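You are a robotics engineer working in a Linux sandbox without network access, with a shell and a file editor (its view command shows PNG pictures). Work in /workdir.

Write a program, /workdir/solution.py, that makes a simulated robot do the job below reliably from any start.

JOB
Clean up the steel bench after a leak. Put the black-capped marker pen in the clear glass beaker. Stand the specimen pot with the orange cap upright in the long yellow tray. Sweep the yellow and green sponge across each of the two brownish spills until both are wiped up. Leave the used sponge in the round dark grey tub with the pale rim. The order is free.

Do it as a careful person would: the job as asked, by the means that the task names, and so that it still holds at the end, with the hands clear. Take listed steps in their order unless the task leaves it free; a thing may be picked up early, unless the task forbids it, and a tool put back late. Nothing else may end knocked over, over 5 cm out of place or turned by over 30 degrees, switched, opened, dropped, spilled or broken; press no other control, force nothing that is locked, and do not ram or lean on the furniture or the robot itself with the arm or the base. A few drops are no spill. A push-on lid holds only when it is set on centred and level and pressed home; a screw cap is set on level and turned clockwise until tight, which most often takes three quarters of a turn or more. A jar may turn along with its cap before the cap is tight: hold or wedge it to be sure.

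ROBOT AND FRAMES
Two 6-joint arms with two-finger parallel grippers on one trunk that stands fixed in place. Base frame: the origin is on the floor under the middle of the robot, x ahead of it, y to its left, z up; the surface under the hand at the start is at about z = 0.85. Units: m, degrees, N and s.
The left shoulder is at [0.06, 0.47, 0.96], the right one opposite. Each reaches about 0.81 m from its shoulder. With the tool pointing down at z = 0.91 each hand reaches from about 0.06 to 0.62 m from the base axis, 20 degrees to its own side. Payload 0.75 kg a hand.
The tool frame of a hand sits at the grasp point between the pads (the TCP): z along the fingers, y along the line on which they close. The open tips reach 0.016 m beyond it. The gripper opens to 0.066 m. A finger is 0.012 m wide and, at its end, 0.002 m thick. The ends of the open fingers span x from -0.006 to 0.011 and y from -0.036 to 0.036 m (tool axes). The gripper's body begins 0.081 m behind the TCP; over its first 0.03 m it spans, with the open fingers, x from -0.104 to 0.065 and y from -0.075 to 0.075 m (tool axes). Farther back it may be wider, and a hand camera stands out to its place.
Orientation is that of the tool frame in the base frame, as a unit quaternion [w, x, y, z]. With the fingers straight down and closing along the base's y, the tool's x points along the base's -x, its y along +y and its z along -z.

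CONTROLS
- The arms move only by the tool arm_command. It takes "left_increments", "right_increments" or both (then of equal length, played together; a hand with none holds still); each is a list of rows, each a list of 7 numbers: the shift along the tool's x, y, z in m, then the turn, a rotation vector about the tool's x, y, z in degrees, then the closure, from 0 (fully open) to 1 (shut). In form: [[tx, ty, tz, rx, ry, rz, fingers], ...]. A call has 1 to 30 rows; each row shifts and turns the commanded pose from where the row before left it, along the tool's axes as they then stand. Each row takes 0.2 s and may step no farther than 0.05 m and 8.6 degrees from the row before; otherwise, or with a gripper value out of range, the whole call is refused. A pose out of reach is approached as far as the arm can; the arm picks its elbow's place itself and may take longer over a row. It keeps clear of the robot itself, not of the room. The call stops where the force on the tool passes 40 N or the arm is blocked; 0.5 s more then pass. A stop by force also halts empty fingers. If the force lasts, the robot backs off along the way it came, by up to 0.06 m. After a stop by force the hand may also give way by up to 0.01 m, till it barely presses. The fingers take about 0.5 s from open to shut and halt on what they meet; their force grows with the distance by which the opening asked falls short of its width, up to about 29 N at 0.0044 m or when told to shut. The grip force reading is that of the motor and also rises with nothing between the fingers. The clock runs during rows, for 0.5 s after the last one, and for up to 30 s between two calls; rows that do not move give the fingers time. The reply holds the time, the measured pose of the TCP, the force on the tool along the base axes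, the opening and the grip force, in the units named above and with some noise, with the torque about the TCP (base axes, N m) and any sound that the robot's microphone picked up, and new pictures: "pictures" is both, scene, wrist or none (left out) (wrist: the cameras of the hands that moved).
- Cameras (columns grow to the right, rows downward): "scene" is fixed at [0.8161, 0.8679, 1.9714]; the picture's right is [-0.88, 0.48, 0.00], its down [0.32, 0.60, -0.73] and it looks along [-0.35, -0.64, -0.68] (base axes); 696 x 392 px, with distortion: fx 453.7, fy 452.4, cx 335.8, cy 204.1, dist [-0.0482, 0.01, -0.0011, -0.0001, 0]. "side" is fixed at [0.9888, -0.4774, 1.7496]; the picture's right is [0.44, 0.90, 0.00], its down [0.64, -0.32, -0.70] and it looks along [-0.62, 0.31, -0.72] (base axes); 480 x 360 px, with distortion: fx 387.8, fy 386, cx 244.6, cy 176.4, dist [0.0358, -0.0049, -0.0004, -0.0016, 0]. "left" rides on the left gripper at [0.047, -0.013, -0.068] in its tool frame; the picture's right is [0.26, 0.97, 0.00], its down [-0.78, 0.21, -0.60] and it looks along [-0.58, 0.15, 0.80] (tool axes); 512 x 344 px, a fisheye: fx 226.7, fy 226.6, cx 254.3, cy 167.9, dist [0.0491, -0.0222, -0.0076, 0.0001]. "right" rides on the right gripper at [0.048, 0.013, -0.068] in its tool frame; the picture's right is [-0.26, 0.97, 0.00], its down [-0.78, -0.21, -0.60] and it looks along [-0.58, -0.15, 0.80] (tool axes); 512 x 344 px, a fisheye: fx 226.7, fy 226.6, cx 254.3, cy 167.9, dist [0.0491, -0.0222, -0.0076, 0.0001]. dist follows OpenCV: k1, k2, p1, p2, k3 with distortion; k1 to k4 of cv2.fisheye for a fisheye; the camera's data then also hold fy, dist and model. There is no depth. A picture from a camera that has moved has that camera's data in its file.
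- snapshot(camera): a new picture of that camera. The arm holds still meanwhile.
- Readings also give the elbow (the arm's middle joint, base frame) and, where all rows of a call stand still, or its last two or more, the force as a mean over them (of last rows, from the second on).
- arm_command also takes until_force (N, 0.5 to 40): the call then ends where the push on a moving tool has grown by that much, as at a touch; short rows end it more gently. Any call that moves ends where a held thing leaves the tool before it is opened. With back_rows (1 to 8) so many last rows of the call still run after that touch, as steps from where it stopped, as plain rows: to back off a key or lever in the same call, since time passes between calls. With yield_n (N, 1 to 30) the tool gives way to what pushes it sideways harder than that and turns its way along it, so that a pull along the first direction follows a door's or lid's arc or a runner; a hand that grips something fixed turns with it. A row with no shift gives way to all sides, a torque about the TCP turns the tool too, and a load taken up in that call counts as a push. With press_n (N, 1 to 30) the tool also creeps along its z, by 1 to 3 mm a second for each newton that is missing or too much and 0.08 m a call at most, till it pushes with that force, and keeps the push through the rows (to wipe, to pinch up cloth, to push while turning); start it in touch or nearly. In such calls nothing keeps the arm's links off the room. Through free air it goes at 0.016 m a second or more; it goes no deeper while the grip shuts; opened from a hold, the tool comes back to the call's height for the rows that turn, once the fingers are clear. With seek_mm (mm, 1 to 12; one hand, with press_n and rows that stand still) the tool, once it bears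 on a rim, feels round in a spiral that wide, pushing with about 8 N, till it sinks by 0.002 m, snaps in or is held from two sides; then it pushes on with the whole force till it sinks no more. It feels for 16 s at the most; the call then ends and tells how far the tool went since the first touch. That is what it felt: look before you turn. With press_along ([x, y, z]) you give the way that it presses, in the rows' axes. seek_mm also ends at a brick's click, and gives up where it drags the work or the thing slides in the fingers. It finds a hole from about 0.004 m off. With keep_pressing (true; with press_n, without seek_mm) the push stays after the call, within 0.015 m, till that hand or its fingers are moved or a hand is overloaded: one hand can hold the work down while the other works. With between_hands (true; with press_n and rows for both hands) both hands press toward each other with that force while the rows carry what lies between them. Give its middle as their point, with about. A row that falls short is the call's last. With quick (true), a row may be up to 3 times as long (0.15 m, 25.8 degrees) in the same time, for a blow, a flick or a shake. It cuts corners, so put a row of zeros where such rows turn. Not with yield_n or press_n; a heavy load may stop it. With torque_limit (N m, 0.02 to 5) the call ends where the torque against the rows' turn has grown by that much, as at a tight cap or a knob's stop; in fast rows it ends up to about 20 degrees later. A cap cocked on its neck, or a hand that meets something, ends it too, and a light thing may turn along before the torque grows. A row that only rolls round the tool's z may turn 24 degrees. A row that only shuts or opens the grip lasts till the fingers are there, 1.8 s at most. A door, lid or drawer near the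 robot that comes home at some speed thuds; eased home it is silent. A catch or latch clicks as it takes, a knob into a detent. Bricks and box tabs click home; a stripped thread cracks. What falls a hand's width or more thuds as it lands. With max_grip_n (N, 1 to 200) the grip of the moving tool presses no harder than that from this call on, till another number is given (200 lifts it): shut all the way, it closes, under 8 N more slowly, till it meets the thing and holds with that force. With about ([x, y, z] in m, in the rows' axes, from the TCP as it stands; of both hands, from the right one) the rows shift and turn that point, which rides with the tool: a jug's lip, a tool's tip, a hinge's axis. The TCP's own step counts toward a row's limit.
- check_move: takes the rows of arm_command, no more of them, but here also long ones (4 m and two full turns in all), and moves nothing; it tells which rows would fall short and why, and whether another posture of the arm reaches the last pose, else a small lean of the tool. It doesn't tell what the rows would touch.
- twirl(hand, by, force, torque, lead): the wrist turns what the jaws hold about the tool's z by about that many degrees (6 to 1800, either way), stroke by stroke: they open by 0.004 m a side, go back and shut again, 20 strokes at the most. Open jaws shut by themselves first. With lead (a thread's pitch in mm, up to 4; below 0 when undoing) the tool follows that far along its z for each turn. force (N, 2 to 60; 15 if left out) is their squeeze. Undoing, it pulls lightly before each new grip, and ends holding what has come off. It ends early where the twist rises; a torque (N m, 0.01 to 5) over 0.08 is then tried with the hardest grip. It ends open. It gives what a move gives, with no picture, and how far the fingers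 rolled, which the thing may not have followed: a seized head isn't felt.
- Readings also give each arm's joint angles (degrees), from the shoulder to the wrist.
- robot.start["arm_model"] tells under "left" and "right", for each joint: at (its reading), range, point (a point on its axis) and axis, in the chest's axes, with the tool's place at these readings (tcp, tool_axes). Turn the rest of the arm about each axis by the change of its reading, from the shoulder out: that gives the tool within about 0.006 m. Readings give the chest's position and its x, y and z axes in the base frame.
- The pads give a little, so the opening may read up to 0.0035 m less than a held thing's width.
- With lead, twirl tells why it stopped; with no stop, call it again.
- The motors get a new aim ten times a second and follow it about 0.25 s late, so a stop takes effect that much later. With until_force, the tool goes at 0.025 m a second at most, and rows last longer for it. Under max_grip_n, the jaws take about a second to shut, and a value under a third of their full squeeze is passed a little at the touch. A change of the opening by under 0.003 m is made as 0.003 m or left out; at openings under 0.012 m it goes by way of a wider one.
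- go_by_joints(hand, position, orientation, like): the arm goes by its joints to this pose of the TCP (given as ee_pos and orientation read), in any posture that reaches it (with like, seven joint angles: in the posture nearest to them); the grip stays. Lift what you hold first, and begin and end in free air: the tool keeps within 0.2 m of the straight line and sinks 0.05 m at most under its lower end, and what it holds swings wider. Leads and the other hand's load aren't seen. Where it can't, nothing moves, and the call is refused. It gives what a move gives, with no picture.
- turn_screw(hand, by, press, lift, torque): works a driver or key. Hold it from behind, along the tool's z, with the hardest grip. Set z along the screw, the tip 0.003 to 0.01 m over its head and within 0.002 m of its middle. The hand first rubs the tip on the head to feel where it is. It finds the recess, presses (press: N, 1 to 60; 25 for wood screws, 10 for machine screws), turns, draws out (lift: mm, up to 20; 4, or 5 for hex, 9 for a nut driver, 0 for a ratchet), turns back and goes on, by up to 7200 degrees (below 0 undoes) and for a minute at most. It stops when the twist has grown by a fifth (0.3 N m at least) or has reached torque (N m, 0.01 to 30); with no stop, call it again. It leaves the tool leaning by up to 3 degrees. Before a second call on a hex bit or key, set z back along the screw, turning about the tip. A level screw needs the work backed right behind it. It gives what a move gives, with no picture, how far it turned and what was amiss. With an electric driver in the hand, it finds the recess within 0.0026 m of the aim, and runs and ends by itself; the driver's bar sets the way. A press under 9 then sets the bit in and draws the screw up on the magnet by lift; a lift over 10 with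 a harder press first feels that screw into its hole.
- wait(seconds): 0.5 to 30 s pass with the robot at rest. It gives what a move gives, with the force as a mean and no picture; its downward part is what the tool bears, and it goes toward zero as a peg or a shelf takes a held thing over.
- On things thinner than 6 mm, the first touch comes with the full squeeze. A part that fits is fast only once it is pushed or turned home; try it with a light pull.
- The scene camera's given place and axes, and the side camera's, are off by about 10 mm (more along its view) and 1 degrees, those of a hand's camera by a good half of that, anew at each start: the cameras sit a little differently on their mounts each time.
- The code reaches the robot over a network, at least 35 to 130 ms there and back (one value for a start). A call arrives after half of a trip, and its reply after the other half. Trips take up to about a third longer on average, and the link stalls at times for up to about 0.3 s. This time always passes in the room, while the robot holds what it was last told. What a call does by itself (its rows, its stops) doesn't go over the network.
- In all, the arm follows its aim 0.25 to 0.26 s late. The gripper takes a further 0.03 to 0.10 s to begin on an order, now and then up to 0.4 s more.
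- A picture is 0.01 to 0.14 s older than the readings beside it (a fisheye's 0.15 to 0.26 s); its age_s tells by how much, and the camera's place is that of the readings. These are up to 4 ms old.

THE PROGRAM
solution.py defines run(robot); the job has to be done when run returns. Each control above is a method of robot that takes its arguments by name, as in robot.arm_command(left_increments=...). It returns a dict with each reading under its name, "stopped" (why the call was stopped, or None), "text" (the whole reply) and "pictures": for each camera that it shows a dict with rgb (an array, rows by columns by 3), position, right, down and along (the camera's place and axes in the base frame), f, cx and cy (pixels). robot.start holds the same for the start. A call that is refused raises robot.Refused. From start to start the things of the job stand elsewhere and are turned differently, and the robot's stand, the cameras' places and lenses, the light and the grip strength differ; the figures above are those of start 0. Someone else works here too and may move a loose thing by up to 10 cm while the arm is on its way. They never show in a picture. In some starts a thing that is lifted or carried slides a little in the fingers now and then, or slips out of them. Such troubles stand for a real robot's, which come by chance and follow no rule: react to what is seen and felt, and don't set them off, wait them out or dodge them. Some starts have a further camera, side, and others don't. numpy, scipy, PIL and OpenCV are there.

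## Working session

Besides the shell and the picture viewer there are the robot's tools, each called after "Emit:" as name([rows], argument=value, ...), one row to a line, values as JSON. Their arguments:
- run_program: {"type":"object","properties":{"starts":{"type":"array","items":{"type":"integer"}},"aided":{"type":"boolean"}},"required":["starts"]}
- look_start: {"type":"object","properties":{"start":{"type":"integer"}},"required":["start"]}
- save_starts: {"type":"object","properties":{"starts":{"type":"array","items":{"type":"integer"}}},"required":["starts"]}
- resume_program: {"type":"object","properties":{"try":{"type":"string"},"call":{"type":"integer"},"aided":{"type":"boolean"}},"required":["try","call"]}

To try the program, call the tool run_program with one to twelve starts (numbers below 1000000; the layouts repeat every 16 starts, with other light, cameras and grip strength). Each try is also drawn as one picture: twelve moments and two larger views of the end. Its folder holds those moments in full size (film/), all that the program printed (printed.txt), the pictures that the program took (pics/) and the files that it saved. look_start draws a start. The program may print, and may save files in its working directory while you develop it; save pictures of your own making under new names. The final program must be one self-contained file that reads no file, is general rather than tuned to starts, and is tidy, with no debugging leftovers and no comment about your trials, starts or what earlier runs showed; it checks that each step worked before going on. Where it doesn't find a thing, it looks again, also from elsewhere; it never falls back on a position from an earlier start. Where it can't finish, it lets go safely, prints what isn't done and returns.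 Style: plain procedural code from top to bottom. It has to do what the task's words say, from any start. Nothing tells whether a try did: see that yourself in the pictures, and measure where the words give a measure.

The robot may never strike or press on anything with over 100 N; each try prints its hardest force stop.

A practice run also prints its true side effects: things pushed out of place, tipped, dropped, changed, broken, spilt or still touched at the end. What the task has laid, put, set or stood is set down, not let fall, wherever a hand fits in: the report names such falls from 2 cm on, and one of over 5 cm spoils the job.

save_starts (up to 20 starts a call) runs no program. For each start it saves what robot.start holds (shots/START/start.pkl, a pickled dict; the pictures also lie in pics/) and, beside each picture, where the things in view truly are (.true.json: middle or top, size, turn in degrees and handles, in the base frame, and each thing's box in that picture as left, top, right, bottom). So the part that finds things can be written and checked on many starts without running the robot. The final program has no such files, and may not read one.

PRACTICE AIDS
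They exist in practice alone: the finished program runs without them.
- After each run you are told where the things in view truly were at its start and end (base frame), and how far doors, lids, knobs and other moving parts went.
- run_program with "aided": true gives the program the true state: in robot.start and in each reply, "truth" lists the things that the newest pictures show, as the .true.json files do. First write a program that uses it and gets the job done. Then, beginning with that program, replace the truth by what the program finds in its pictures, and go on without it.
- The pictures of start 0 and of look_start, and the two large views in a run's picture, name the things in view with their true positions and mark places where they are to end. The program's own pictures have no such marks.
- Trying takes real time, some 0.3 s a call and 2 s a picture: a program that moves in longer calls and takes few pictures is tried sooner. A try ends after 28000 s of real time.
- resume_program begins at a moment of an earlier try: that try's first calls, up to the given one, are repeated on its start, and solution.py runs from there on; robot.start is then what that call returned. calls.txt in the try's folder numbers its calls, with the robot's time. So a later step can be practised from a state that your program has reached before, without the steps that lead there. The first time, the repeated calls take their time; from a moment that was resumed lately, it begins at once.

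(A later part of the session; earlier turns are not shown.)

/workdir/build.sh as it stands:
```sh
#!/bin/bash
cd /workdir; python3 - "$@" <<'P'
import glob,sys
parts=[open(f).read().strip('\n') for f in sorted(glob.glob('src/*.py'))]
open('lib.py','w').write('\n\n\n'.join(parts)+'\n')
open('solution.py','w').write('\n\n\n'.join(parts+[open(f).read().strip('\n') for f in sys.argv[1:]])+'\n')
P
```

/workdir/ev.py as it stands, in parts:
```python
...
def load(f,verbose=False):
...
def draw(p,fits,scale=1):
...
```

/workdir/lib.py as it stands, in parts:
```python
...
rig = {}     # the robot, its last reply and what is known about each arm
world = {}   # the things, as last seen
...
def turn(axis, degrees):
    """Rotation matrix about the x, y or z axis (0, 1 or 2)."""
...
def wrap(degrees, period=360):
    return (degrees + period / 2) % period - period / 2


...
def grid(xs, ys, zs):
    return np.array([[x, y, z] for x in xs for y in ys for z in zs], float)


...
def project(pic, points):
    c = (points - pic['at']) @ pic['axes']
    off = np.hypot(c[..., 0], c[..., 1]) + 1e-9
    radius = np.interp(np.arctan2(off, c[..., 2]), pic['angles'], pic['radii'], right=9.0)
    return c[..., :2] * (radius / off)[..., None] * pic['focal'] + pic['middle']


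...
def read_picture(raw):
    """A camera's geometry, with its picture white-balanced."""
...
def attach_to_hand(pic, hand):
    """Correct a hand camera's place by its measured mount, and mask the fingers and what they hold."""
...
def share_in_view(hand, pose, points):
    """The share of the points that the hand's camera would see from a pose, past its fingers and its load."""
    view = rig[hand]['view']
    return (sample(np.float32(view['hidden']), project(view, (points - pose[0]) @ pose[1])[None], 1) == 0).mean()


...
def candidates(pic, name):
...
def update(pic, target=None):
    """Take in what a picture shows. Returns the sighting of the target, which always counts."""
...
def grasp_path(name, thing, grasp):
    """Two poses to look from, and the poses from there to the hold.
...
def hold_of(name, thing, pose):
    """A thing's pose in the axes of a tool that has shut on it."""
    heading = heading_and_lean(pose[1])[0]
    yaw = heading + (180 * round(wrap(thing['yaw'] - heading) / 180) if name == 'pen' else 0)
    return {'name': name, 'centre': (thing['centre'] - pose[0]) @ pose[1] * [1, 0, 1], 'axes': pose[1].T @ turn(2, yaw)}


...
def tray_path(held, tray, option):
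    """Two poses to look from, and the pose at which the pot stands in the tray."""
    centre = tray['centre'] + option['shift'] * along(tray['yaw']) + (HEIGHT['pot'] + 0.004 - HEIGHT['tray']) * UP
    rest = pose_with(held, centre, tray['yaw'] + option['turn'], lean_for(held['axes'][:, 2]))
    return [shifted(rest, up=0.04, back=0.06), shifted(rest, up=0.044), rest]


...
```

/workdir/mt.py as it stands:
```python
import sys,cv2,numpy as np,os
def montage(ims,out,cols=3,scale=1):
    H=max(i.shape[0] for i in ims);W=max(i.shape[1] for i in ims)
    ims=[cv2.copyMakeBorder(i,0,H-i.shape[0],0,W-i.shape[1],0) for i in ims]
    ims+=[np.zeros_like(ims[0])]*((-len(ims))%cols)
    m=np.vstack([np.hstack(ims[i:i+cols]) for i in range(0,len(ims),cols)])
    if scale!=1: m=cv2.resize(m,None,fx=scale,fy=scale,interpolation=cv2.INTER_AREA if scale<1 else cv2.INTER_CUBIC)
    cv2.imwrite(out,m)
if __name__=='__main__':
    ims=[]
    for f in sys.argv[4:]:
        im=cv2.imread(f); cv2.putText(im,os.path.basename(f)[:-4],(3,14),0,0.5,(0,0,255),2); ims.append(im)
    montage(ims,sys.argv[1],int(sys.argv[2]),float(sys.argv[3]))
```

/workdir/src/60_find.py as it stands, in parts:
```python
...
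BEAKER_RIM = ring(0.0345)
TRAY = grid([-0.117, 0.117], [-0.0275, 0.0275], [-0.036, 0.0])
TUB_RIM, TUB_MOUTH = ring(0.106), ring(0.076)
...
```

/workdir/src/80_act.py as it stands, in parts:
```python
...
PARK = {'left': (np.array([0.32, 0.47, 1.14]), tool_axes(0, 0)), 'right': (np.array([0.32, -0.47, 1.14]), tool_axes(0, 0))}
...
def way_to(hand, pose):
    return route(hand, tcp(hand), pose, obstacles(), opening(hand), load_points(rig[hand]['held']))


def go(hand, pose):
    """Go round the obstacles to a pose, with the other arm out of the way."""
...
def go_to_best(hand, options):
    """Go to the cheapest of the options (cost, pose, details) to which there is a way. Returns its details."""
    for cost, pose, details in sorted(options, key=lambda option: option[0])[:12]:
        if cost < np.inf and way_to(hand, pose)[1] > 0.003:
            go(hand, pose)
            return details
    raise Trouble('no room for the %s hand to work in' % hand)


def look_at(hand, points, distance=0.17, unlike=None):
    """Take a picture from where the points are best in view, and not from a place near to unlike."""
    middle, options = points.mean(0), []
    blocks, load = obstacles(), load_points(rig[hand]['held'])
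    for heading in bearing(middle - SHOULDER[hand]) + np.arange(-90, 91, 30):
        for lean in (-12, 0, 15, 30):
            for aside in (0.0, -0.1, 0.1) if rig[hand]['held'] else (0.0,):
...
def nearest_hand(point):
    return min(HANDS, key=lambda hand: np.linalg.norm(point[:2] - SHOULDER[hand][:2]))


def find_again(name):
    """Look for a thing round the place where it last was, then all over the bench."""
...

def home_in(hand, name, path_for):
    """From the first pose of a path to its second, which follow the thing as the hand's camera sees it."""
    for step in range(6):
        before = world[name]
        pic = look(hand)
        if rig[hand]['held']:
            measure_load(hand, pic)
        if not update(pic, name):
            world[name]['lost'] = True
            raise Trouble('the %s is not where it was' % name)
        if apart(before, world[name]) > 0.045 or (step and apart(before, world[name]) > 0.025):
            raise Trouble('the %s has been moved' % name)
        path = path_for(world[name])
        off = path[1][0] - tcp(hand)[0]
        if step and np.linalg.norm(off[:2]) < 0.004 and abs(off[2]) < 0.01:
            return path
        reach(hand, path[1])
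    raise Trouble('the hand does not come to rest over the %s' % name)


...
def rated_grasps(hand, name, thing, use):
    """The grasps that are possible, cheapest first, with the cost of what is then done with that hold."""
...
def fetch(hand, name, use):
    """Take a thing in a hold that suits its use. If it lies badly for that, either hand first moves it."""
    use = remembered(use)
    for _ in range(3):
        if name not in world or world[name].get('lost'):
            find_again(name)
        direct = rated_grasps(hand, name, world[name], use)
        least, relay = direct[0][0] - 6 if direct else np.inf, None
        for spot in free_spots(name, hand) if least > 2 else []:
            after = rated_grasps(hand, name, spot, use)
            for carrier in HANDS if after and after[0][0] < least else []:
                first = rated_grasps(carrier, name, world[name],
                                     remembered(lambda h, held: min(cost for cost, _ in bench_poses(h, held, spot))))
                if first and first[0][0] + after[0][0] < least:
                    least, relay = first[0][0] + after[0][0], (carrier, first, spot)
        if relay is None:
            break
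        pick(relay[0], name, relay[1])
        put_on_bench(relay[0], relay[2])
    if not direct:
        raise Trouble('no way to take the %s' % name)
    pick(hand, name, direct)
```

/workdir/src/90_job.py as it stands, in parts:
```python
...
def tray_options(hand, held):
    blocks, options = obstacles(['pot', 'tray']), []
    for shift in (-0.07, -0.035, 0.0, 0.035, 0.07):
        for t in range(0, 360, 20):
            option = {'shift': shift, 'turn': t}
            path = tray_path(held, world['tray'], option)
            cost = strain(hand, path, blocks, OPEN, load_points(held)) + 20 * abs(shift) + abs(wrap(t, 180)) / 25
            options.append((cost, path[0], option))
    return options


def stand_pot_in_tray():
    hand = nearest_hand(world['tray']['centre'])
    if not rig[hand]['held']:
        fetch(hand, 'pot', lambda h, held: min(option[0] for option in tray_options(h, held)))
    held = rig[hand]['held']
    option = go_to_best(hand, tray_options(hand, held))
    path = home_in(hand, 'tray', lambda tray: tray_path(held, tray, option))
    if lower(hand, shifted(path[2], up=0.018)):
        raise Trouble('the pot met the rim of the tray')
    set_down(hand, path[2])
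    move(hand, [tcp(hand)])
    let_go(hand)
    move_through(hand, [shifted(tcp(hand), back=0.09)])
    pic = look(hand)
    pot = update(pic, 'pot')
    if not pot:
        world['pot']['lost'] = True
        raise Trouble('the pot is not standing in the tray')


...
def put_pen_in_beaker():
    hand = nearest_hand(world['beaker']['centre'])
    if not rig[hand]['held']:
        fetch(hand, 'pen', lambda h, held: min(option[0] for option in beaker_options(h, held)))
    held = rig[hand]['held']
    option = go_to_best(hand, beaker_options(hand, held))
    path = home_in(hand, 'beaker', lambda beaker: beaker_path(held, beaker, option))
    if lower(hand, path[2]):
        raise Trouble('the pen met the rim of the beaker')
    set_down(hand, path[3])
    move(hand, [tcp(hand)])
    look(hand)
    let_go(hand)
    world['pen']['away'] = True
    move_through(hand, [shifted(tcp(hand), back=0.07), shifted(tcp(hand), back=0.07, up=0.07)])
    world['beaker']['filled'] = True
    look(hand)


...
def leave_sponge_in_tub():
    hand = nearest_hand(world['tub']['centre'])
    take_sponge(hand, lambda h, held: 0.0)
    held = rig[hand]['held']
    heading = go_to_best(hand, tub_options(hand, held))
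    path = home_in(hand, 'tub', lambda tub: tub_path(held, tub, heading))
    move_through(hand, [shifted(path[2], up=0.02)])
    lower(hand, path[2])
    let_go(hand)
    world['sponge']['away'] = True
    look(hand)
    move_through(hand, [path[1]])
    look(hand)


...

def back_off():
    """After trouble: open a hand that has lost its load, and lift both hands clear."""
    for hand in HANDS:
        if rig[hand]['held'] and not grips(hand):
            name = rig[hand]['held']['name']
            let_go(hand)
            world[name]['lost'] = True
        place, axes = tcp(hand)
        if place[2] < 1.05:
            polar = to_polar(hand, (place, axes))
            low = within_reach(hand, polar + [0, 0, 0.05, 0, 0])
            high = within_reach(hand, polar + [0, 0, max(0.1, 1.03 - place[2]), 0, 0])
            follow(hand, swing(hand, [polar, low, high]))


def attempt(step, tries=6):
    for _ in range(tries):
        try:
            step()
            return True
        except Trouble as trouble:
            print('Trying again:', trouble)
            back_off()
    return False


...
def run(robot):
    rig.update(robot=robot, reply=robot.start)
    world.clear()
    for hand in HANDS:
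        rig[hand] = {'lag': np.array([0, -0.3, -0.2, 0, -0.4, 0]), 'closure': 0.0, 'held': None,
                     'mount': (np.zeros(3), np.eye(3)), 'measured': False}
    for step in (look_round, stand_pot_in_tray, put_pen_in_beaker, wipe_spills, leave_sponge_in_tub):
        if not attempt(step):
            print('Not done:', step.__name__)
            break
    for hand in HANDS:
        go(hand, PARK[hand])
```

```bash
cd /workdir; cat > pv.py <<'E'
"""pv.py RUN idx... : show logged pictures with masks and the world as the program had it"""
import pickle,glob,sys,copy,numpy as np,cv2
import lib as S
from mt import montage
from ev import draw
np.set_printoptions(linewidth=200,suppress=True,precision=4)
_c={}
def rec(run):
    f=glob.glob('runs/%s*/pics.pkl'%run)[0]
    if f not in _c: _c[f]=pickle.load(open(f,'rb'))
    return _c[f]
def get(run,i,mounts=None):
    R=rec(run); r=R[i]
    S.world.clear(); S.world.update(copy.deepcopy(r['world']))
    S.rig['reply']=r['reply']
    for h in S.HANDS: S.rig[h]=copy.deepcopy(r['arms'][h]); S.rig[h]['mount']=R[-1]['arms'][h]['mount']
    p=S.read_picture(dict(r['raw'],rgb=cv2.imdecode(r['png'],1)))
    if r['camera'] in S.HANDS: S.attach_to_hand(p,r['camera'])
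    p['tag']='%s %d %s t%.0f'%(run,i%len(R),r['camera'],r['reply']['time_s']); p['truth']=r['truth']
    return p
if __name__=='__main__':
    ims=[];run=None;scale=1;cols=3;plain=False
    for a in sys.argv[1:]:
        if a.startswith('x'): scale=float(a[1:]); continue
        if a.startswith('c'): cols=int(a[1:]); continue
        if a=='plain': plain=True; continue
        if '_' in a: run=a; continue
        p=get(run,int(a))
        fits=[(n,dict(centre=w['centre'],axes=S.turn(2,w['yaw']),support=0)) for n,w in S.world.items() if n in S.SURE and not w.get('away')]
        if plain: fits=[]; p['hidden']=p['hidden']&False
        ims.append(draw(p,[f for f in fits if (np.abs(S.project(p,f[1]['centre'])-[256,172])<[330,260]).all()],scale))
    montage(ims,'v/a.png',min(cols,len(ims)),1)
E
python3 pv.py 010_ 10 11 12 13
```

```text
(no output)
```

View /workdir/v/a.png

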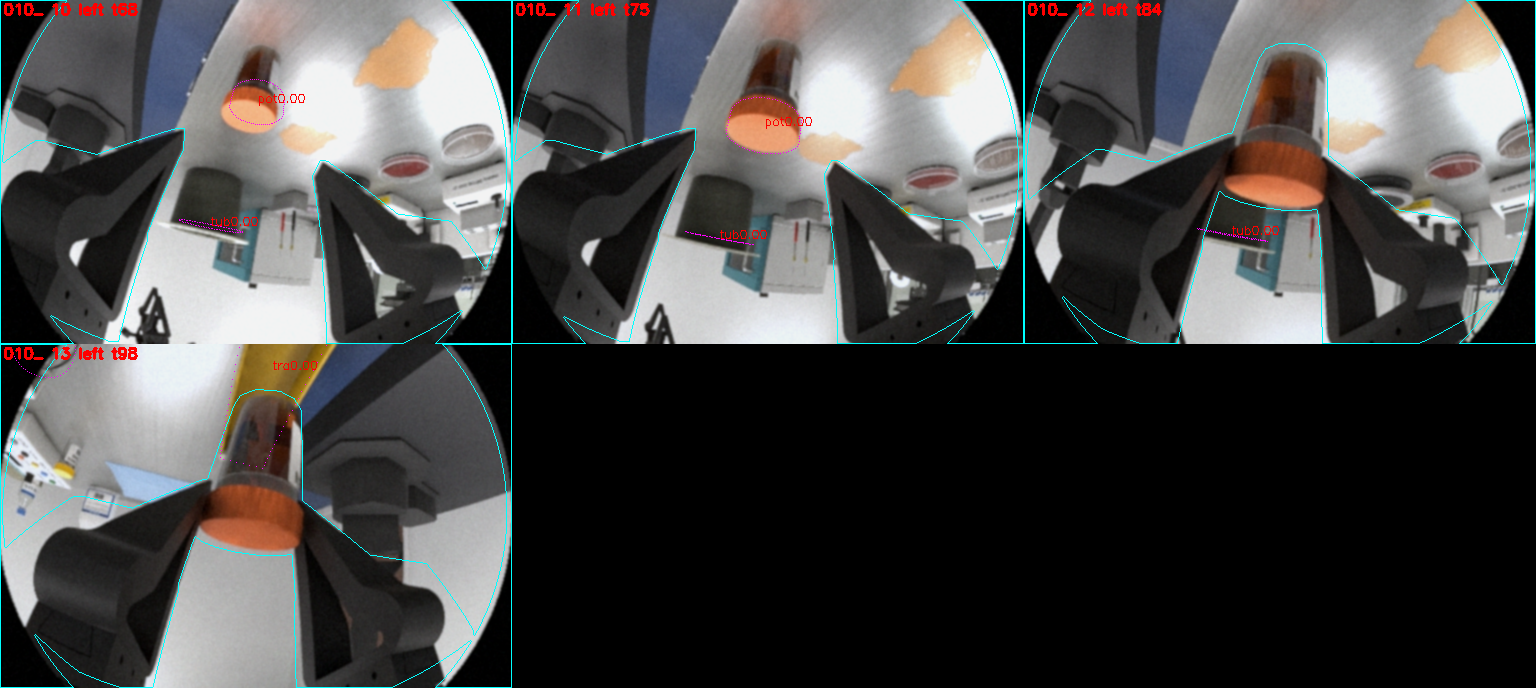

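```bash
cd /workdir; cat > t5.py <<'E'
from pv import *
p=get('010_',13)
for f in S.candidates(p,'tray'): print(f)
print(p['truth']['drip tray'])
h='left'; held=S.rig[h]['held']; tray=S.world['tray']
pts=tray['centre']+np.vstack([S.grid(np.linspace(-.117,.117,20),[-.0275,.0275],[0]),S.grid([-.117,.117],[-.01,0,.01],[0])])@S.turn(2,tray['yaw']).T
for lean in (5,15,25,35,45):
  hd=S.hold_of('pot',dict(centre=np.zeros(3),yaw=0),S.grasp_path('pot',dict(centre=np.zeros(3),yaw=0),dict(turn=0,lean=lean,shift=0))[-1])
  S.rig[h]['held']=hd; r=rec('010_')[13]; S.attach_to_hand(S.read_picture(dict(r['raw'],rgb=cv2.imdecode(r['png'],1))),h)
  print(lean,[[round(S.share_in_view(h,q,pts),2) for q in S.tray_path(hd,tray,dict(shift=0,turn=t))] for t in range(0,181,20)])
E
python3 t5.py
```

```text
{'name': 'drip tray', 'top': [0.296, 0.364, 0.854], 'size': [0.234, 0.05], 'yaw': -81.0}
5 [[np.float64(0.35), np.float64(0.35), np.float64(0.54)], [np.float64(0.52), np.float64(0.46), np.float64(0.46)], [np.float64(0.7), np.float64(0.63), np.float64(0.54)], [np.float64(0.87), np.float64(0.74), np.float64(0.65)], [np.float64(0.89), np.float64(0.87), np.float64(0.67)], [np.float64(0.85), np.float64(0.85), np.float64(0.7)], [np.float64(0.63), np.float64(0.61), np.float64(0.57)], [np.float64(0.52), np.float64(0.43), np.float64(0.41)], [np.float64(0.33), np.float64(0.3), np.float64(0.41)], [np.float64(0.35), np.float64(0.35), np.float64(0.54)]]
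15 [[np.float64(0.33), np.float64(0.33), np.float64(0.46)], [np.float64(0.5), np.float64(0.43), np.float64(0.43)], [np.float64(0.7), np.float64(0.61), np.float64(0.52)], [np.float64(0.87), np.float64(0.87), np.float64(0.65)], [np.float64(0.87), np.float64(0.87), np.float64(0.78)], [np.float64(0.83), np.float64(0.8), np.float64(0.72)], [np.float64(0.63), np.float64(0.57), np.float64(0.52)], [np.float64(0.5), np.float64(0.43), np.float64(0.43)], [np.float64(0.26), np.float64(0.28), np.float64(0.39)], [np.float64(0.33), np.float64(0.33), np.float64(0.46)]]
25 [[np.float64(0.28), np.float64(0.28), np.float64(0.28)], [np.float64(0.5), np.float64(0.43), np.float64(0.37)], [np.float64(0.67), np.float64(0.59), np.float64(0.52)], [np.float64(0.87), np.float64(0.89), np.float64(0.67)], [np.float64(0.87), np.float64(0.91), np.float64(0.83)], [np.float64(0.76), np.float64(0.74), np.float64(0.76)], [np.float64(0.63), np.float64(0.61), np.float64(0.52)], [np.float64(0.46), np.float64(0.43), np.float64(0.39)], [np.float64(0.22), np.float64(0.33), np.float64(0.28)], [np.float64(0.28), np.float64(0.28), np.float64(0.28)]]
35 [[np.float64(0.26), np.float64(0.26), np.float64(0.3)], [np.float64(0.46), np.float64(0.46), np.float64(0.41)], [np.float64(0.61), np.float64(0.59), np.float64(0.52)], [np.float64(0.87), np.float64(0.85), np.float64(0.76)], [np.float64(0.87), np.float64(0.91), np.float64(0.85)], [np.float64(0.7), np.float64(0.72), np.float64(0.76)], [np.float64(0.57), np.float64(0.54), np.float64(0.5)], [np.float64(0.43), np.float64(0.41), np.float64(0.43)], [np.float64(0.2), np.float64(0.37), np.float64(0.3)], [np.float64(0.26), np.float64(0.26), np.float64(0.3)]]
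45 [[np.float64(0.2), np.float64(0.24), np.float64(0.33)], [np.float64(0.43), np.float64(0.41), np.float64(0.43)], [np.float64(0.59), np.float64(0.52), np.float64(0.59)], [np.float64(0.87), np.float64(0.63), np.float64(0.76)], [np.float64(0.87), np.float64(0.72), np.float64(0.87)], [np.float64(0.63), np.float64(0.65), np.float64(0.76)], [np.float64(0.52), np.float64(0.5), np.float64(0.59)], [np.float64(0.39), np.float64(0.39), np.float64(0.43)], [np.float64(0.15), np.float64(0.33), np.float64(0.39)], [np.float64(0.2), np.float64(0.24), np.float64(0.33)]]
```

```bash
cd /workdir; python3 - <<'E'
import re
def sub(f,a,b):
    s=open(f).read(); assert s.count(a)==1,(f,a,s.count(a)); open(f,'w').write(s.replace(a,b))
sub('src/60_find.py',"TRAY = grid([-0.117, 0.117],","TRAY = grid(np.linspace(-0.117, 0.117, 9),")
sub('src/90_job.py',"abs(wrap(t, 180)) / 25","abs(abs(wrap(t, 180)) - 30) / 20")
sub('src/80_act.py','''    """Go to the cheapest of the options (cost, pose, details) to which there is a way. Returns its details."""
    for cost, pose, details in sorted(options, key=lambda option: option[0])[:12]:
        if cost < np.inf and way_to(hand, pose)[1] > 0.003:
            go(hand, pose)
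            return details
''','''    """Go to the cheapest of the options (cost, pose, details) to which there is a way. Returns its details.

    Poses from which the work has gone wrong before cost more.
    """
    def total(option):
        place, axes = option[1]
        return option[0] + 3 * sum(np.linalg.norm(place - p) < 0.03 and np.linalg.norm(axes - a) < 0.7 for p, a in rig['shunned'])

    for _, pose, details in sorted([option for option in options if option[0] < np.inf], key=total)[:12]:
        if way_to(hand, pose)[1] > 0.003:
            rig['chosen'] = pose
            go(hand, pose)
            return details
''')
sub('src/80_act.py','''def home_in(''','''def locate(name):
    """A thing as it was last seen; one that has been missed is looked for first."""
    if name not in world or world[name].get('lost'):
        find_again(name)
    return world[name]


def home_in(''')
sub('src/80_act.py','''        if name not in world or world[name].get('lost'):
            find_again(name)
        direct = rated_grasps(hand, name, world[name], use)''','''        direct = rated_grasps(hand, name, locate(name), use)''')
sub('src/90_job.py',"nearest_hand(world['tray']['centre'])","nearest_hand(locate('tray')['centre'])")
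sub('src/90_job.py',"nearest_hand(world['beaker']['centre'])","nearest_hand(locate('beaker')['centre'])")
sub('src/90_job.py',"nearest_hand(world['tub']['centre'])","nearest_hand(locate('tub')['centre'])")
sub('src/90_job.py',"            back_off()\n","            rig['shunned'].append(rig['chosen'])\n            back_off()\n")
sub('src/90_job.py',"rig.update(robot=robot, reply=robot.start)","rig.update(robot=robot, reply=robot.start, shunned=[], chosen=PARK['left'])")
sub('src/90_job.py',"def attempt(step, tries=6)","def attempt(step, tries=3)")
E
./build.sh debug.py
```

```text
(no output)
```

Emit:
run_program(starts=[0], aided=true)

```text
start 0: the program ran to its end; ended at 409 s after 287 calls; force stops 0; side effects: sponge is still touched; picture: runs/011_start0/film.png
truly, at the start (base frame, m): marker pen middle [0.412, 0.147, 0.859], turned 177.0 degrees; lab beaker middle [0.447, 0.298, 0.897], turned 23.0 degrees; specimen pot middle [0.305, -0.13, 0.884], turned 90.0 degrees; drip tray top [0.296, 0.364, 0.854], turned -81.0 degrees; sponge middle [0.322, 0.069, 0.866]; waste tub middle [0.393, -0.514, 0.92], turned -9.0 degrees; pot cap middle [0.305, -0.13, 0.915], turned 90.0 degrees; tube cap middle [0.567, 0.152, 0.948], turned -99.0 degrees; tube cap middle [0.567, 0.188, 0.948], turned -110.0 degrees; tube cap middle [0.603, 0.116, 0.948], turned -66.0 degrees; yellow drip tray middle [0.296, 0.366, 0.871], turned -81.0 degrees; sample tube middle [0.567, 0.152, 0.903], turned -99.0 degrees; tube cap middle [0.603, 0.188, 0.948], turned -77.0 degrees; sample tube middle [0.567, 0.188, 0.903], turned -110.0 degrees; tube cap middle [0.603, 0.224, 0.948], turned -88.0 degrees; sample tube middle [0.603, 0.116, 0.903],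 turned -66.0 degrees
truly, at the end (base frame, m): marker pen middle [0.456, 0.285, 0.92], turned 94.0 degrees; lab beaker middle [0.449, 0.298, 0.897], turned 23.0 degrees; specimen pot middle [0.3, 0.362, 0.888], turned 42.0 degrees; drip tray top [0.296, 0.364, 0.854], turned -81.0 degrees; sponge middle [0.321, -0.471, 1.137]; waste tub middle [0.393, -0.514, 0.92], turned -9.0 degrees; pot cap middle [0.3, 0.362, 0.919], turned 42.0 degrees; yellow drip tray middle [0.296, 0.366, 0.871], turned -81.0 degrees; wire loop middle [0.582, -0.472, 0.96], turned 90.0 degrees; wire loop middle [0.582, -0.428, 0.96], turned 90.0 degrees; loop stand middle [0.575, -0.45, 0.872], turned -90.0 degrees; white tube rack middle [0.585, 0.36, 0.875], turned -90.0 degrees; incubator switch middle [0.65, -0.7, 1.111], turned to 0.0 degrees (shut 0.0, open 90.0); tube cap middle [0.603, 0.224, 0.948], turned -88.0 degrees; tube cap middle [0.567, 0.188, 0.948], turned -110.0 degrees; turntable disc middle [0.59, -0.29, 0.877], turned to 0.0 degrees (shut 0.0, open 360.0)
truly, parts that move: turntable disc turns from 0 (shut) to 360 (open) degrees: 0 at the start, 0 to 0 on the way, 0 at the end; incubator switch turns from 0 (shut) to 90 (open) degrees: 0 at the start, 0 to 0 on the way, 0 at the end; steriliser switch turns from 0 (shut) to 90 (open) degrees: 0 at the start, 0 to 0 on the way, 0 at the end; incubator door turns from 0 (shut) to 110 (open) degrees: 0 at the start, 0 to 0 on the way, 0 at the end
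Trying again: stopped in row 4 (right hand): the held thing left the tool; the commanded pose is now the measured one
Trying again: the tub is not where it was
Trying again: the tub is not where it was
Trying again: the tub is not where it was
Not done: leave_sponge_in_tub
```

```bash
cd /workdir; sed -n '28,200p' runs/011_start0/log.txt | grep -v '^ *[0-9.]*   pic' | cut -c1-150
```

```text
  36.7 agree pen [0.4131, 0.1381, 0.859] yaw -184 sup 0.00 view 0.00 12.6s
  36.7 spills [([0.4264, -0.2214], 5056), ([0.397, -0.0543], 4296)]
  36.7 END look_round True cpu 24
  36.7 STEP stand_pot_in_tray
  36.7 PICK left pot [0.3063, -0.1372, 0.9145] yaw 0 sup 0.00 view 0.00 2.0
  61.0   fingers left (0.066,) 0.066 0.1
  61.0 go left [0.2916, -0.0822, 0.9992] hl [-75.0, 35.0]
  67.2   chose {'turn': 285, 'lean': 35, 'shift': 0.0, 'cost': 1.3333333333333333} cost 2.0
  68.3   update pot [0.3028, -0.1385, 0.9237] yaw 0 sup 0.97 view 1.00 tcp [0.2898, -0.0847, 0.9957] hl [-75.0, 35.0]
  73.5   update pot [0.3021, -0.1379, 0.9223] yaw 0 sup 1.00 view 1.00 tcp [0.2974, -0.1179, 0.9623] hl [-75.0, 35.0]
  79.6   fingers left (0.0, 18) 0.0405 16.8
  81.9   load [0.0044, -0.0, 0.0028] [-0.8156, 0.0, 0.5787] w 0.0405 17.3
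  81.9 go left [0.3182, 0.3825, 1.0123] hl [-122.0, 35.0]
  90.1   chose {'shift': 0.0, 'turn': 140} cost 0.5
  91.2   load [0.0044, -0.0, 0.0028] [-0.8156, 0.0, 0.5787] w 0.0402 16.5
  91.2   update tray [0.3026, 0.369, 0.8882] yaw 99 sup 0.88 view 0.33 tcp [0.3205, 0.3844, 1.0123] hl [-122.0, 35.0]
  95.5   load [0.0044, -0.0, 0.0028] [-0.8156, 0.0, 0.5787] w 0.0402 17.4
  95.5   update tray [0.3008, 0.3659, 0.888] yaw 98 sup 0.96 view 0.30 tcp [0.3002, 0.3676, 0.9683] hl [-122.0, 36.0]
 104.6   lower False at [0.3011, 0.3642, 0.9427] goal [0.2997, 0.3642, 0.9434] F [2.3, 1.4, 6.0]
 111.8   lower True at [0.2996, 0.3618, 0.9214] goal [0.2997, 0.3642, 0.9004] F [0.5, 1.4, 18.7]
 114.0   fingers left (0.066,) 0.066 0.1
 116.6   update pot [0.3049, 0.3669, 0.9161] yaw 0 sup 0.91 view 1.00 tcp [0.3279, 0.4075, 0.993] hl [-121.0, 36.0]
 116.6 END stand_pot_in_tray True cpu 11
 116.6 STEP put_pen_in_beaker
 116.6 PICK left pen [0.4131, 0.1381, 0.859] yaw -184 sup 0.00 view 0.00 2.8
 120.6   fingers left (0.046,) 0.0459 0.0
 120.6 go left [0.461, 0.1346, 0.968] hl [176.0, 0.0]
 127.1   chose {'turn': 0, 'lean': 0, 'shift': -0.05, 'cost': 1.6666666666666667} cost 2.8
 128.2   update pen [0.4152, 0.1384, 0.8573] yaw -184 sup 0.93 view 1.00 tcp [0.4606, 0.1318, 0.966] hl [175.0, 0.0]
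 132.9   update pen [0.41, 0.1387, 0.8557] yaw -185 sup 0.77 view 1.00 tcp [0.4631, 0.1344, 0.8935] hl [176.0, 1.0]
 138.4   update pen [0.4113, 0.1388, 0.8575] yaw -185 sup 0.87 view 1.00 tcp [0.4577, 0.1349, 0.8945] hl [175.0, -0.0]
 144.7   lower True at [0.4589, 0.1357, 0.8668] goal [0.4591, 0.1349, 0.8525] F [8.1, -6.0, 17.3]
 147.6   fingers left (0.0, 22) 0.0156 21.9
 149.9   load [-0.0473, 0.0, 0.0095] [-1.0, 0.0, 0.0001] w 0.0156 22.4
 149.9 go left [0.4529, 0.2874, 1.105] hl [90.0, -82.0]
 165.8   chose {'heading': 90, 'tilt': 8} cost 0.2
 166.9   load [-0.046, -0.0004, 0.0076] [-0.9983, -0.0065, 0.0571] w 0.0156 22.2
 166.9   update beaker [0.4534, 0.3031, 0.9463] yaw 0 sup 0.94 view 0.44 tcp [0.4553, 0.2903, 1.1027] hl [91.0, -82.0]
 169.7   load [-0.0464, -0.0002, 0.0076] [-0.9984, -0.0056, 0.057] w 0.0156 22.4
 169.7   update beaker [0.4528, 0.3031, 0.9475] yaw 0 sup 0.88 view 0.41 tcp [0.4517, 0.2929, 1.0765] hl [90.0, -79.0]
 179.2   lower False at [0.4528, 0.2929, 1.0439] goal [0.4522, 0.2922, 1.0453] F [3.6, 0.9, 5.8]
 189.3   lower True at [0.4534, 0.2982, 0.9637] goal [0.4522, 0.2983, 0.9493] F [4.3, -0.1, 12.5]
 192.9   fingers left (0.066,) 0.0657 0.0
 196.3 END put_pen_in_beaker True cpu 8
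 196.3 STEP wipe_spills
 196.3 PICK right sponge [0.3199, 0.0635, 0.882] yaw 92 sup 0.00 view 0.00 1.1
 197.7   fingers right (0.066,) 0.066 0.1
 197.7 go right [0.3299, 0.0265, 0.9794] hl [92.0, 20.0]
 197.7 go left [0.32, 0.47, 1.14] hl [0.0, 0.0]
 208.5   chose {'turn': 0, 'lean': 20, 'shift': 0.0, 'side': 1, 'cost': 0.0} cost 1.1
 209.6   update sponge [0.3204, 0.0673, 0.8811] yaw 95 sup 1.00 view 1.00 tcp [0.3286, 0.0287, 0.9735] hl [93.0, 20.0]
 214.3   update sponge [0.3228, 0.0662, 0.8812] yaw 95 sup 1.00 view 0.85 tcp [0.3114, 0.067, 0.914] hl [95.0, 21.0]
 219.9   update sponge [0.3302, 0.0662, 0.8834] yaw 95 sup 0.99 view 0.84 tcp [0.3302, 0.0648, 0.8693] hl [95.0, 19.0]
 221.8   STOP right stopped in row 1 (right hand): the held thing left the tool; the commanded pose is now the measured one w 0.0366 8.7
 223.0   fingers right (0.038, 200) 0.0366 8.3
 225.5   load [-0.006, -0.0, -0.0128] [-0.944, -0.0, 0.3298] w 0.0366 8.1
 225.5 WIPE right [0.397, -0.0543] 4296
 225.5 go right [0.4266, -0.1133, 0.8979] hl [44.0, 19.0]
 236.2   lower True at [0.4282, -0.1126, 0.8677] goal [0.4266, -0.1133, 0.8429] F [4.5, 5.9, 14.8]
 243.6   STOP right stopped in row 6 (right hand): the held thing left the tool; the commanded pose is now the measured one w 0.0402 7.1
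 245.0   STOP right stopped in row 2 (right hand): the held thing left the tool; the commanded pose is now the measured one w 0.0399 6.0
 252.6 go right [0.452, -0.0861, 0.8979] hl [44.0, 19.0]
 260.1   lower True at [0.4527, -0.0852, 0.8677] goal [0.452, -0.0861, 0.8429] F [-3.0, -1.6, 8.5]
 262.0   STOP right stopped in row 5 (right hand): the held thing left the tool; the commanded pose is now the measured one w 0.0393 7.8
 271.2 go right [0.4328, -0.1478, 1.0] hl [21.0, 0.0]
 273.0   chose None cost 5.6
 274.1 go right [0.3039, -0.1076, 0.9949] hl [-39.0, 15.0]
 277.1   chose None cost 6.5
 278.2   remains False
 278.2 WIPE right [0.4264, -0.2214] 5056
 278.2 go right [0.4438, -0.2926, 0.8979] hl [25.0, 19.0]
 287.7   lower True at [0.4444, -0.2923, 0.8679] goal [0.4438, -0.2926, 0.8429] F [-0.8, 0.4, 19.8]
 289.0   STOP right stopped in row 4 (right hand): the held thing left the tool; the commanded pose is now the measured one w 0.0393 7.6
 298.6 go right [0.4719, -0.2576, 0.8979] hl [27.0, 19.0]
 306.9   lower True at [0.4738, -0.2564, 0.8677] goal [0.4719, -0.2576, 0.8429] F [3.3, -1.1, 17.2]
 308.8   STOP right stopped in row 4 (right hand): the held thing left the tool; the commanded pose is now the measured one w 0.0384 8.0
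 310.2   STOP right stopped in row 1 (right hand): the held thing left the tool; the commanded pose is now the measured one w 0.0396 7.4
 314.0   STOP right stopped in row 15 (right hand): the held thing left the tool; the commanded pose is now the measured one w 0.0399 5.6
 315.5   STOP right stopped in row 4 (right hand): the held thing left the tool; the commanded pose is now the measured one w 0.0393 8.0
 315.5 TROUBLE <run_path>.Trouble: stopped in row 4 (right hand): the held thing left the tool; the commanded pose is now the measured one
 317.7 WIPE right [0.4264, -0.2214] 5056
 317.7 go right [0.4438, -0.2926, 0.8979] hl [25.0, 19.0]
 326.4   lower True at [0.4452, -0.2934, 0.8677] goal [0.4438, -0.2926, 0.8429] F [-5.3, -3.6, 14.0]
 327.8   STOP right stopped in row 4 (right hand): the held thing left the tool; the commanded pose is now the measured one w 0.0408 7.4
 329.0   STOP right stopped in row 1 (right hand): the held thing left the tool; the commanded pose is now the measured one w 0.0378 8.2
 338.5 go right [0.4719, -0.2576, 0.8979] hl [27.0, 19.0]
 346.0   lower True at [0.4728, -0.2567, 0.8677] goal [0.4719, -0.2576, 0.8429] F [4.1, 2.1, 16.7]
 353.3   STOP right stopped in row 6 (right hand): the held thing left the tool; the commanded pose is now the measured one w 0.039 7.7
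 361.1 go right [0.5168, -0.2652, 1.0] hl [64.0, 0.0]
 364.0   chose None cost 5.6
 365.1 go right [0.3832, -0.3115, 1.0] hl [-26.0, 0.0]
 368.9   chose None cost 6.0
 370.0   remains False
 370.0 END wipe_spills True cpu 3
 370.0 STEP leave_sponge_in_tub
 370.0 go right [0.3953, -0.5186, 1.12] hl [-15.0, 0.0]
 373.6   chose 345 cost 0.1
 374.7   load [-0.006, -0.0, -0.0128] [-0.944, -0.0, 0.3298] w 0.0393 7.5
 374.7   update tub None tcp [0.3946, -0.5185, 1.121] hl [-16.0, 0.0]
 374.7 TROUBLE <run_path>.Trouble: the tub is not where it was
 374.7 FIND tub
 374.7 go right [0.3809, -0.6176, 1.09] hl [-8.0, 0.0]
 376.6   chose None cost 13.4
 377.7 go right [0.2963, -0.5043, 1.09] hl [-98.0, 0.0]
 381.7   chose None cost 14.3
 385.3 agree tub [0.3952, -0.5187, 0.99] yaw 0 sup 0.00 view 0.00 0.4s
 385.3 go right [0.3952, -0.5187, 1.12] hl [15.0, 0.0]
 390.3   chose 15 cost 0.1
 391.4   load [-0.006, -0.0, -0.0128] [-0.944, -0.0, 0.3298] w 0.0393 7.7
 391.4   update tub None tcp [0.395, -0.5212, 1.1199] hl [14.0, -0.0]
 391.4 TROUBLE <run_path>.Trouble: the tub is not where it was
 391.4 FIND tub
 391.4 go right [0.3808, -0.6176, 1.09] hl [-8.0, 0.0]
 393.1   chose None cost 13.6
 394.1 go right [0.2962, -0.5043, 1.09] hl [-98.0, 0.0]
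 398.2   chose None cost 14.3
 401.8 agree tub [0.3951, -0.5184, 0.99] yaw 0 sup 0.00 view 0.00 0.4s
 401.8 go right [0.3951, -0.5184, 1.12] hl [-45.0, 0.0]
 404.8   chose 315 cost 0.1
 405.9   load [-0.006, -0.0, -0.0128] [-0.944, -0.0, 0.3298] w 0.0393 7.6
 405.9   update tub None tcp [0.3969, -0.5175, 1.1198] hl [-45.0, -0.0]
 405.9 TROUBLE <run_path>.Trouble: the tub is not where it was
 405.9 END leave_sponge_in_tub False cpu 3
 405.9 go left [0.32, 0.47, 1.14] hl [0.0, 0.0]
 407.0 go right [0.32, -0.47, 1.14] hl [0.0, 0.0]
```

View /workdir/runs/011_start0/film.png

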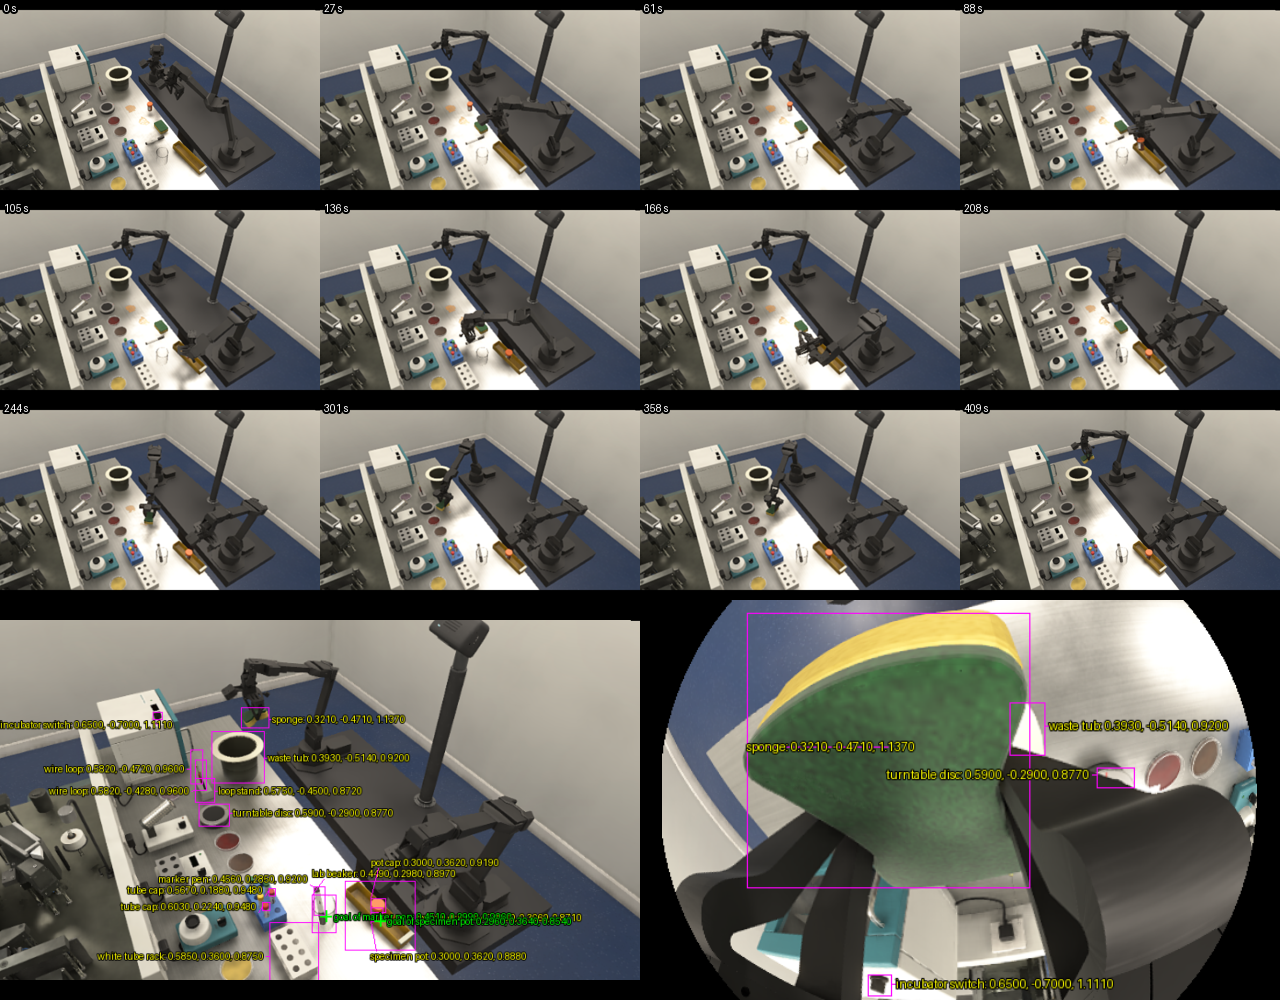

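```bash
cd /workdir; grep '  pic' runs/011_start0/log.txt | tr -s ' ' | tr '\n' ';'; python3 pv.py 011_ 13 14 15 18 19 20 21 22 23
```

```text
 7.7 pic 0 right; 11.2 pic 1 right; 13.9 pic 2 right; 22.1 pic 3 left; 24.9 pic 4 left; 27.8 pic 5 left; 30.9 pic 6 left; 34.1 pic 7 left; 35.4 pic 8 scene; 36.7 pic 9 side; 68.3 pic 10 left; 73.5 pic 11 left; 81.9 pic 12 left; 91.2 pic 13 left; 95.5 pic 14 left; 116.6 pic 15 left; 128.2 pic 16 left; 132.9 pic 17 left; 138.4 pic 18 left; 149.9 pic 19 left; 166.9 pic 20 left; 169.7 pic 21 left; 191.2 pic 22 left; 196.3 pic 23 left; 209.6 pic 24 right; 214.3 pic 25 right; 219.9 pic 26 right; 225.5 pic 27 right; 274.1 pic 28 right; 278.2 pic 29 right; 365.1 pic 30 right; 370.0 pic 31 right; 374.7 pic 32 right; 377.7 pic 33 right; 382.8 pic 34 right; 384.1 pic 35 scene; 385.3 pic 36 side; 391.4 pic 37 right; 394.1 pic 38 right; 399.3 pic 39 right; 400.5 pic 40 scene; 401.8 pic 41 side; 405.9 pic 42 right;
```

View /workdir/v/a.png

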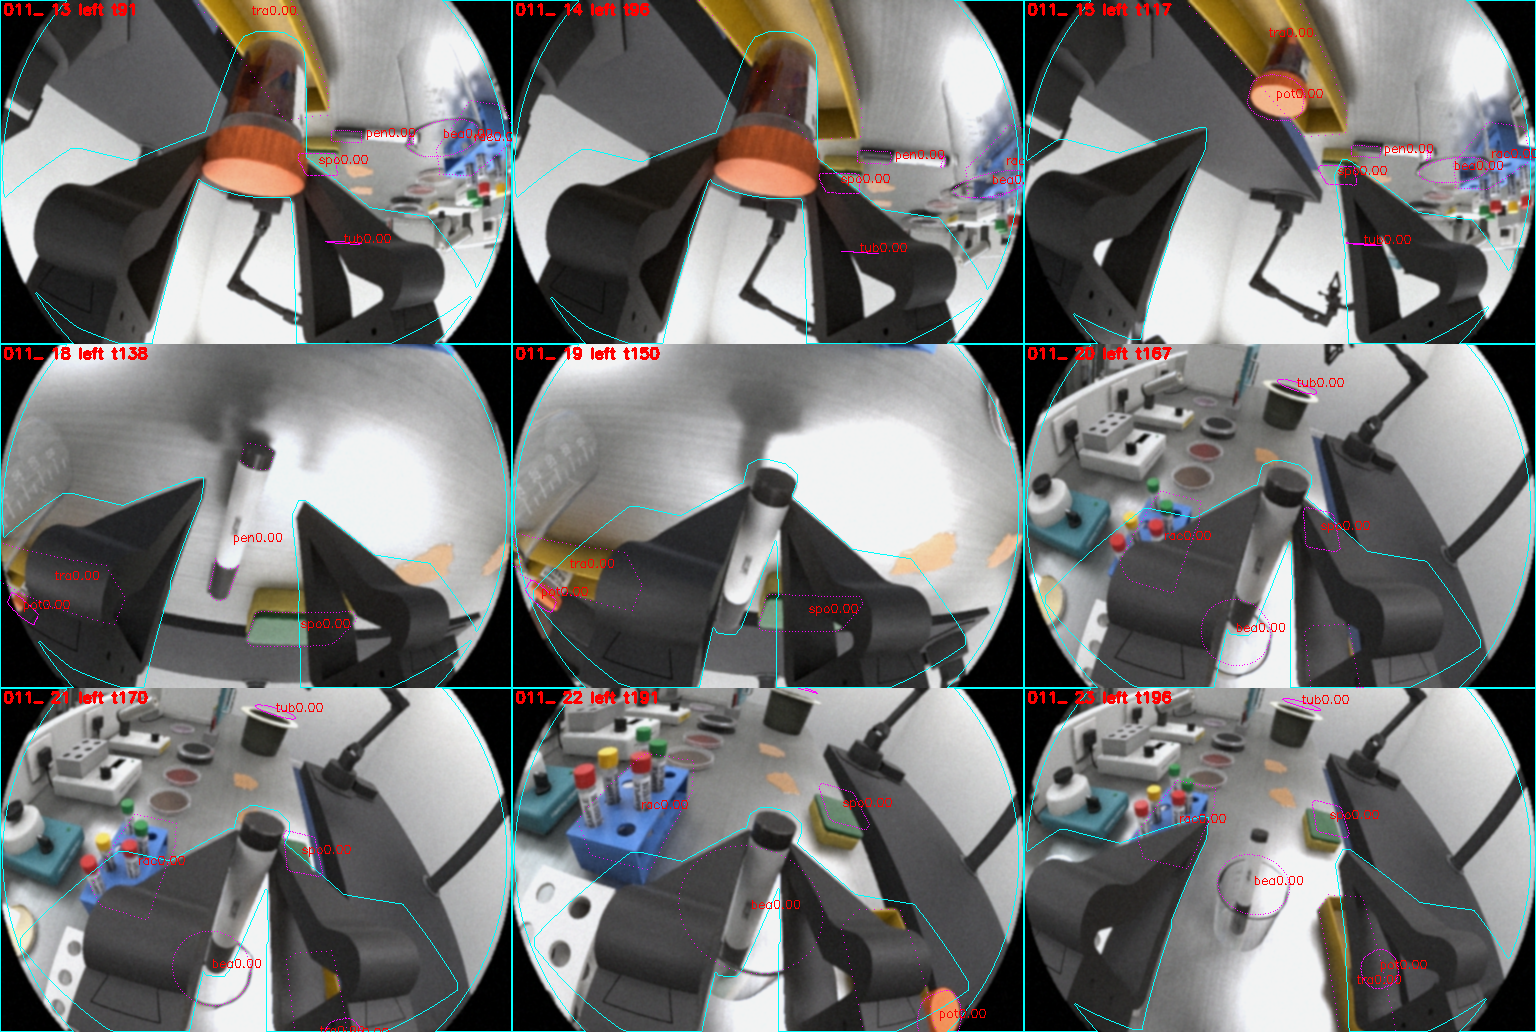

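```bash
cd /workdir; python3 pv.py 011_ 26 27 28 29 30 31 32 33 34
```

```text
(no output)
```

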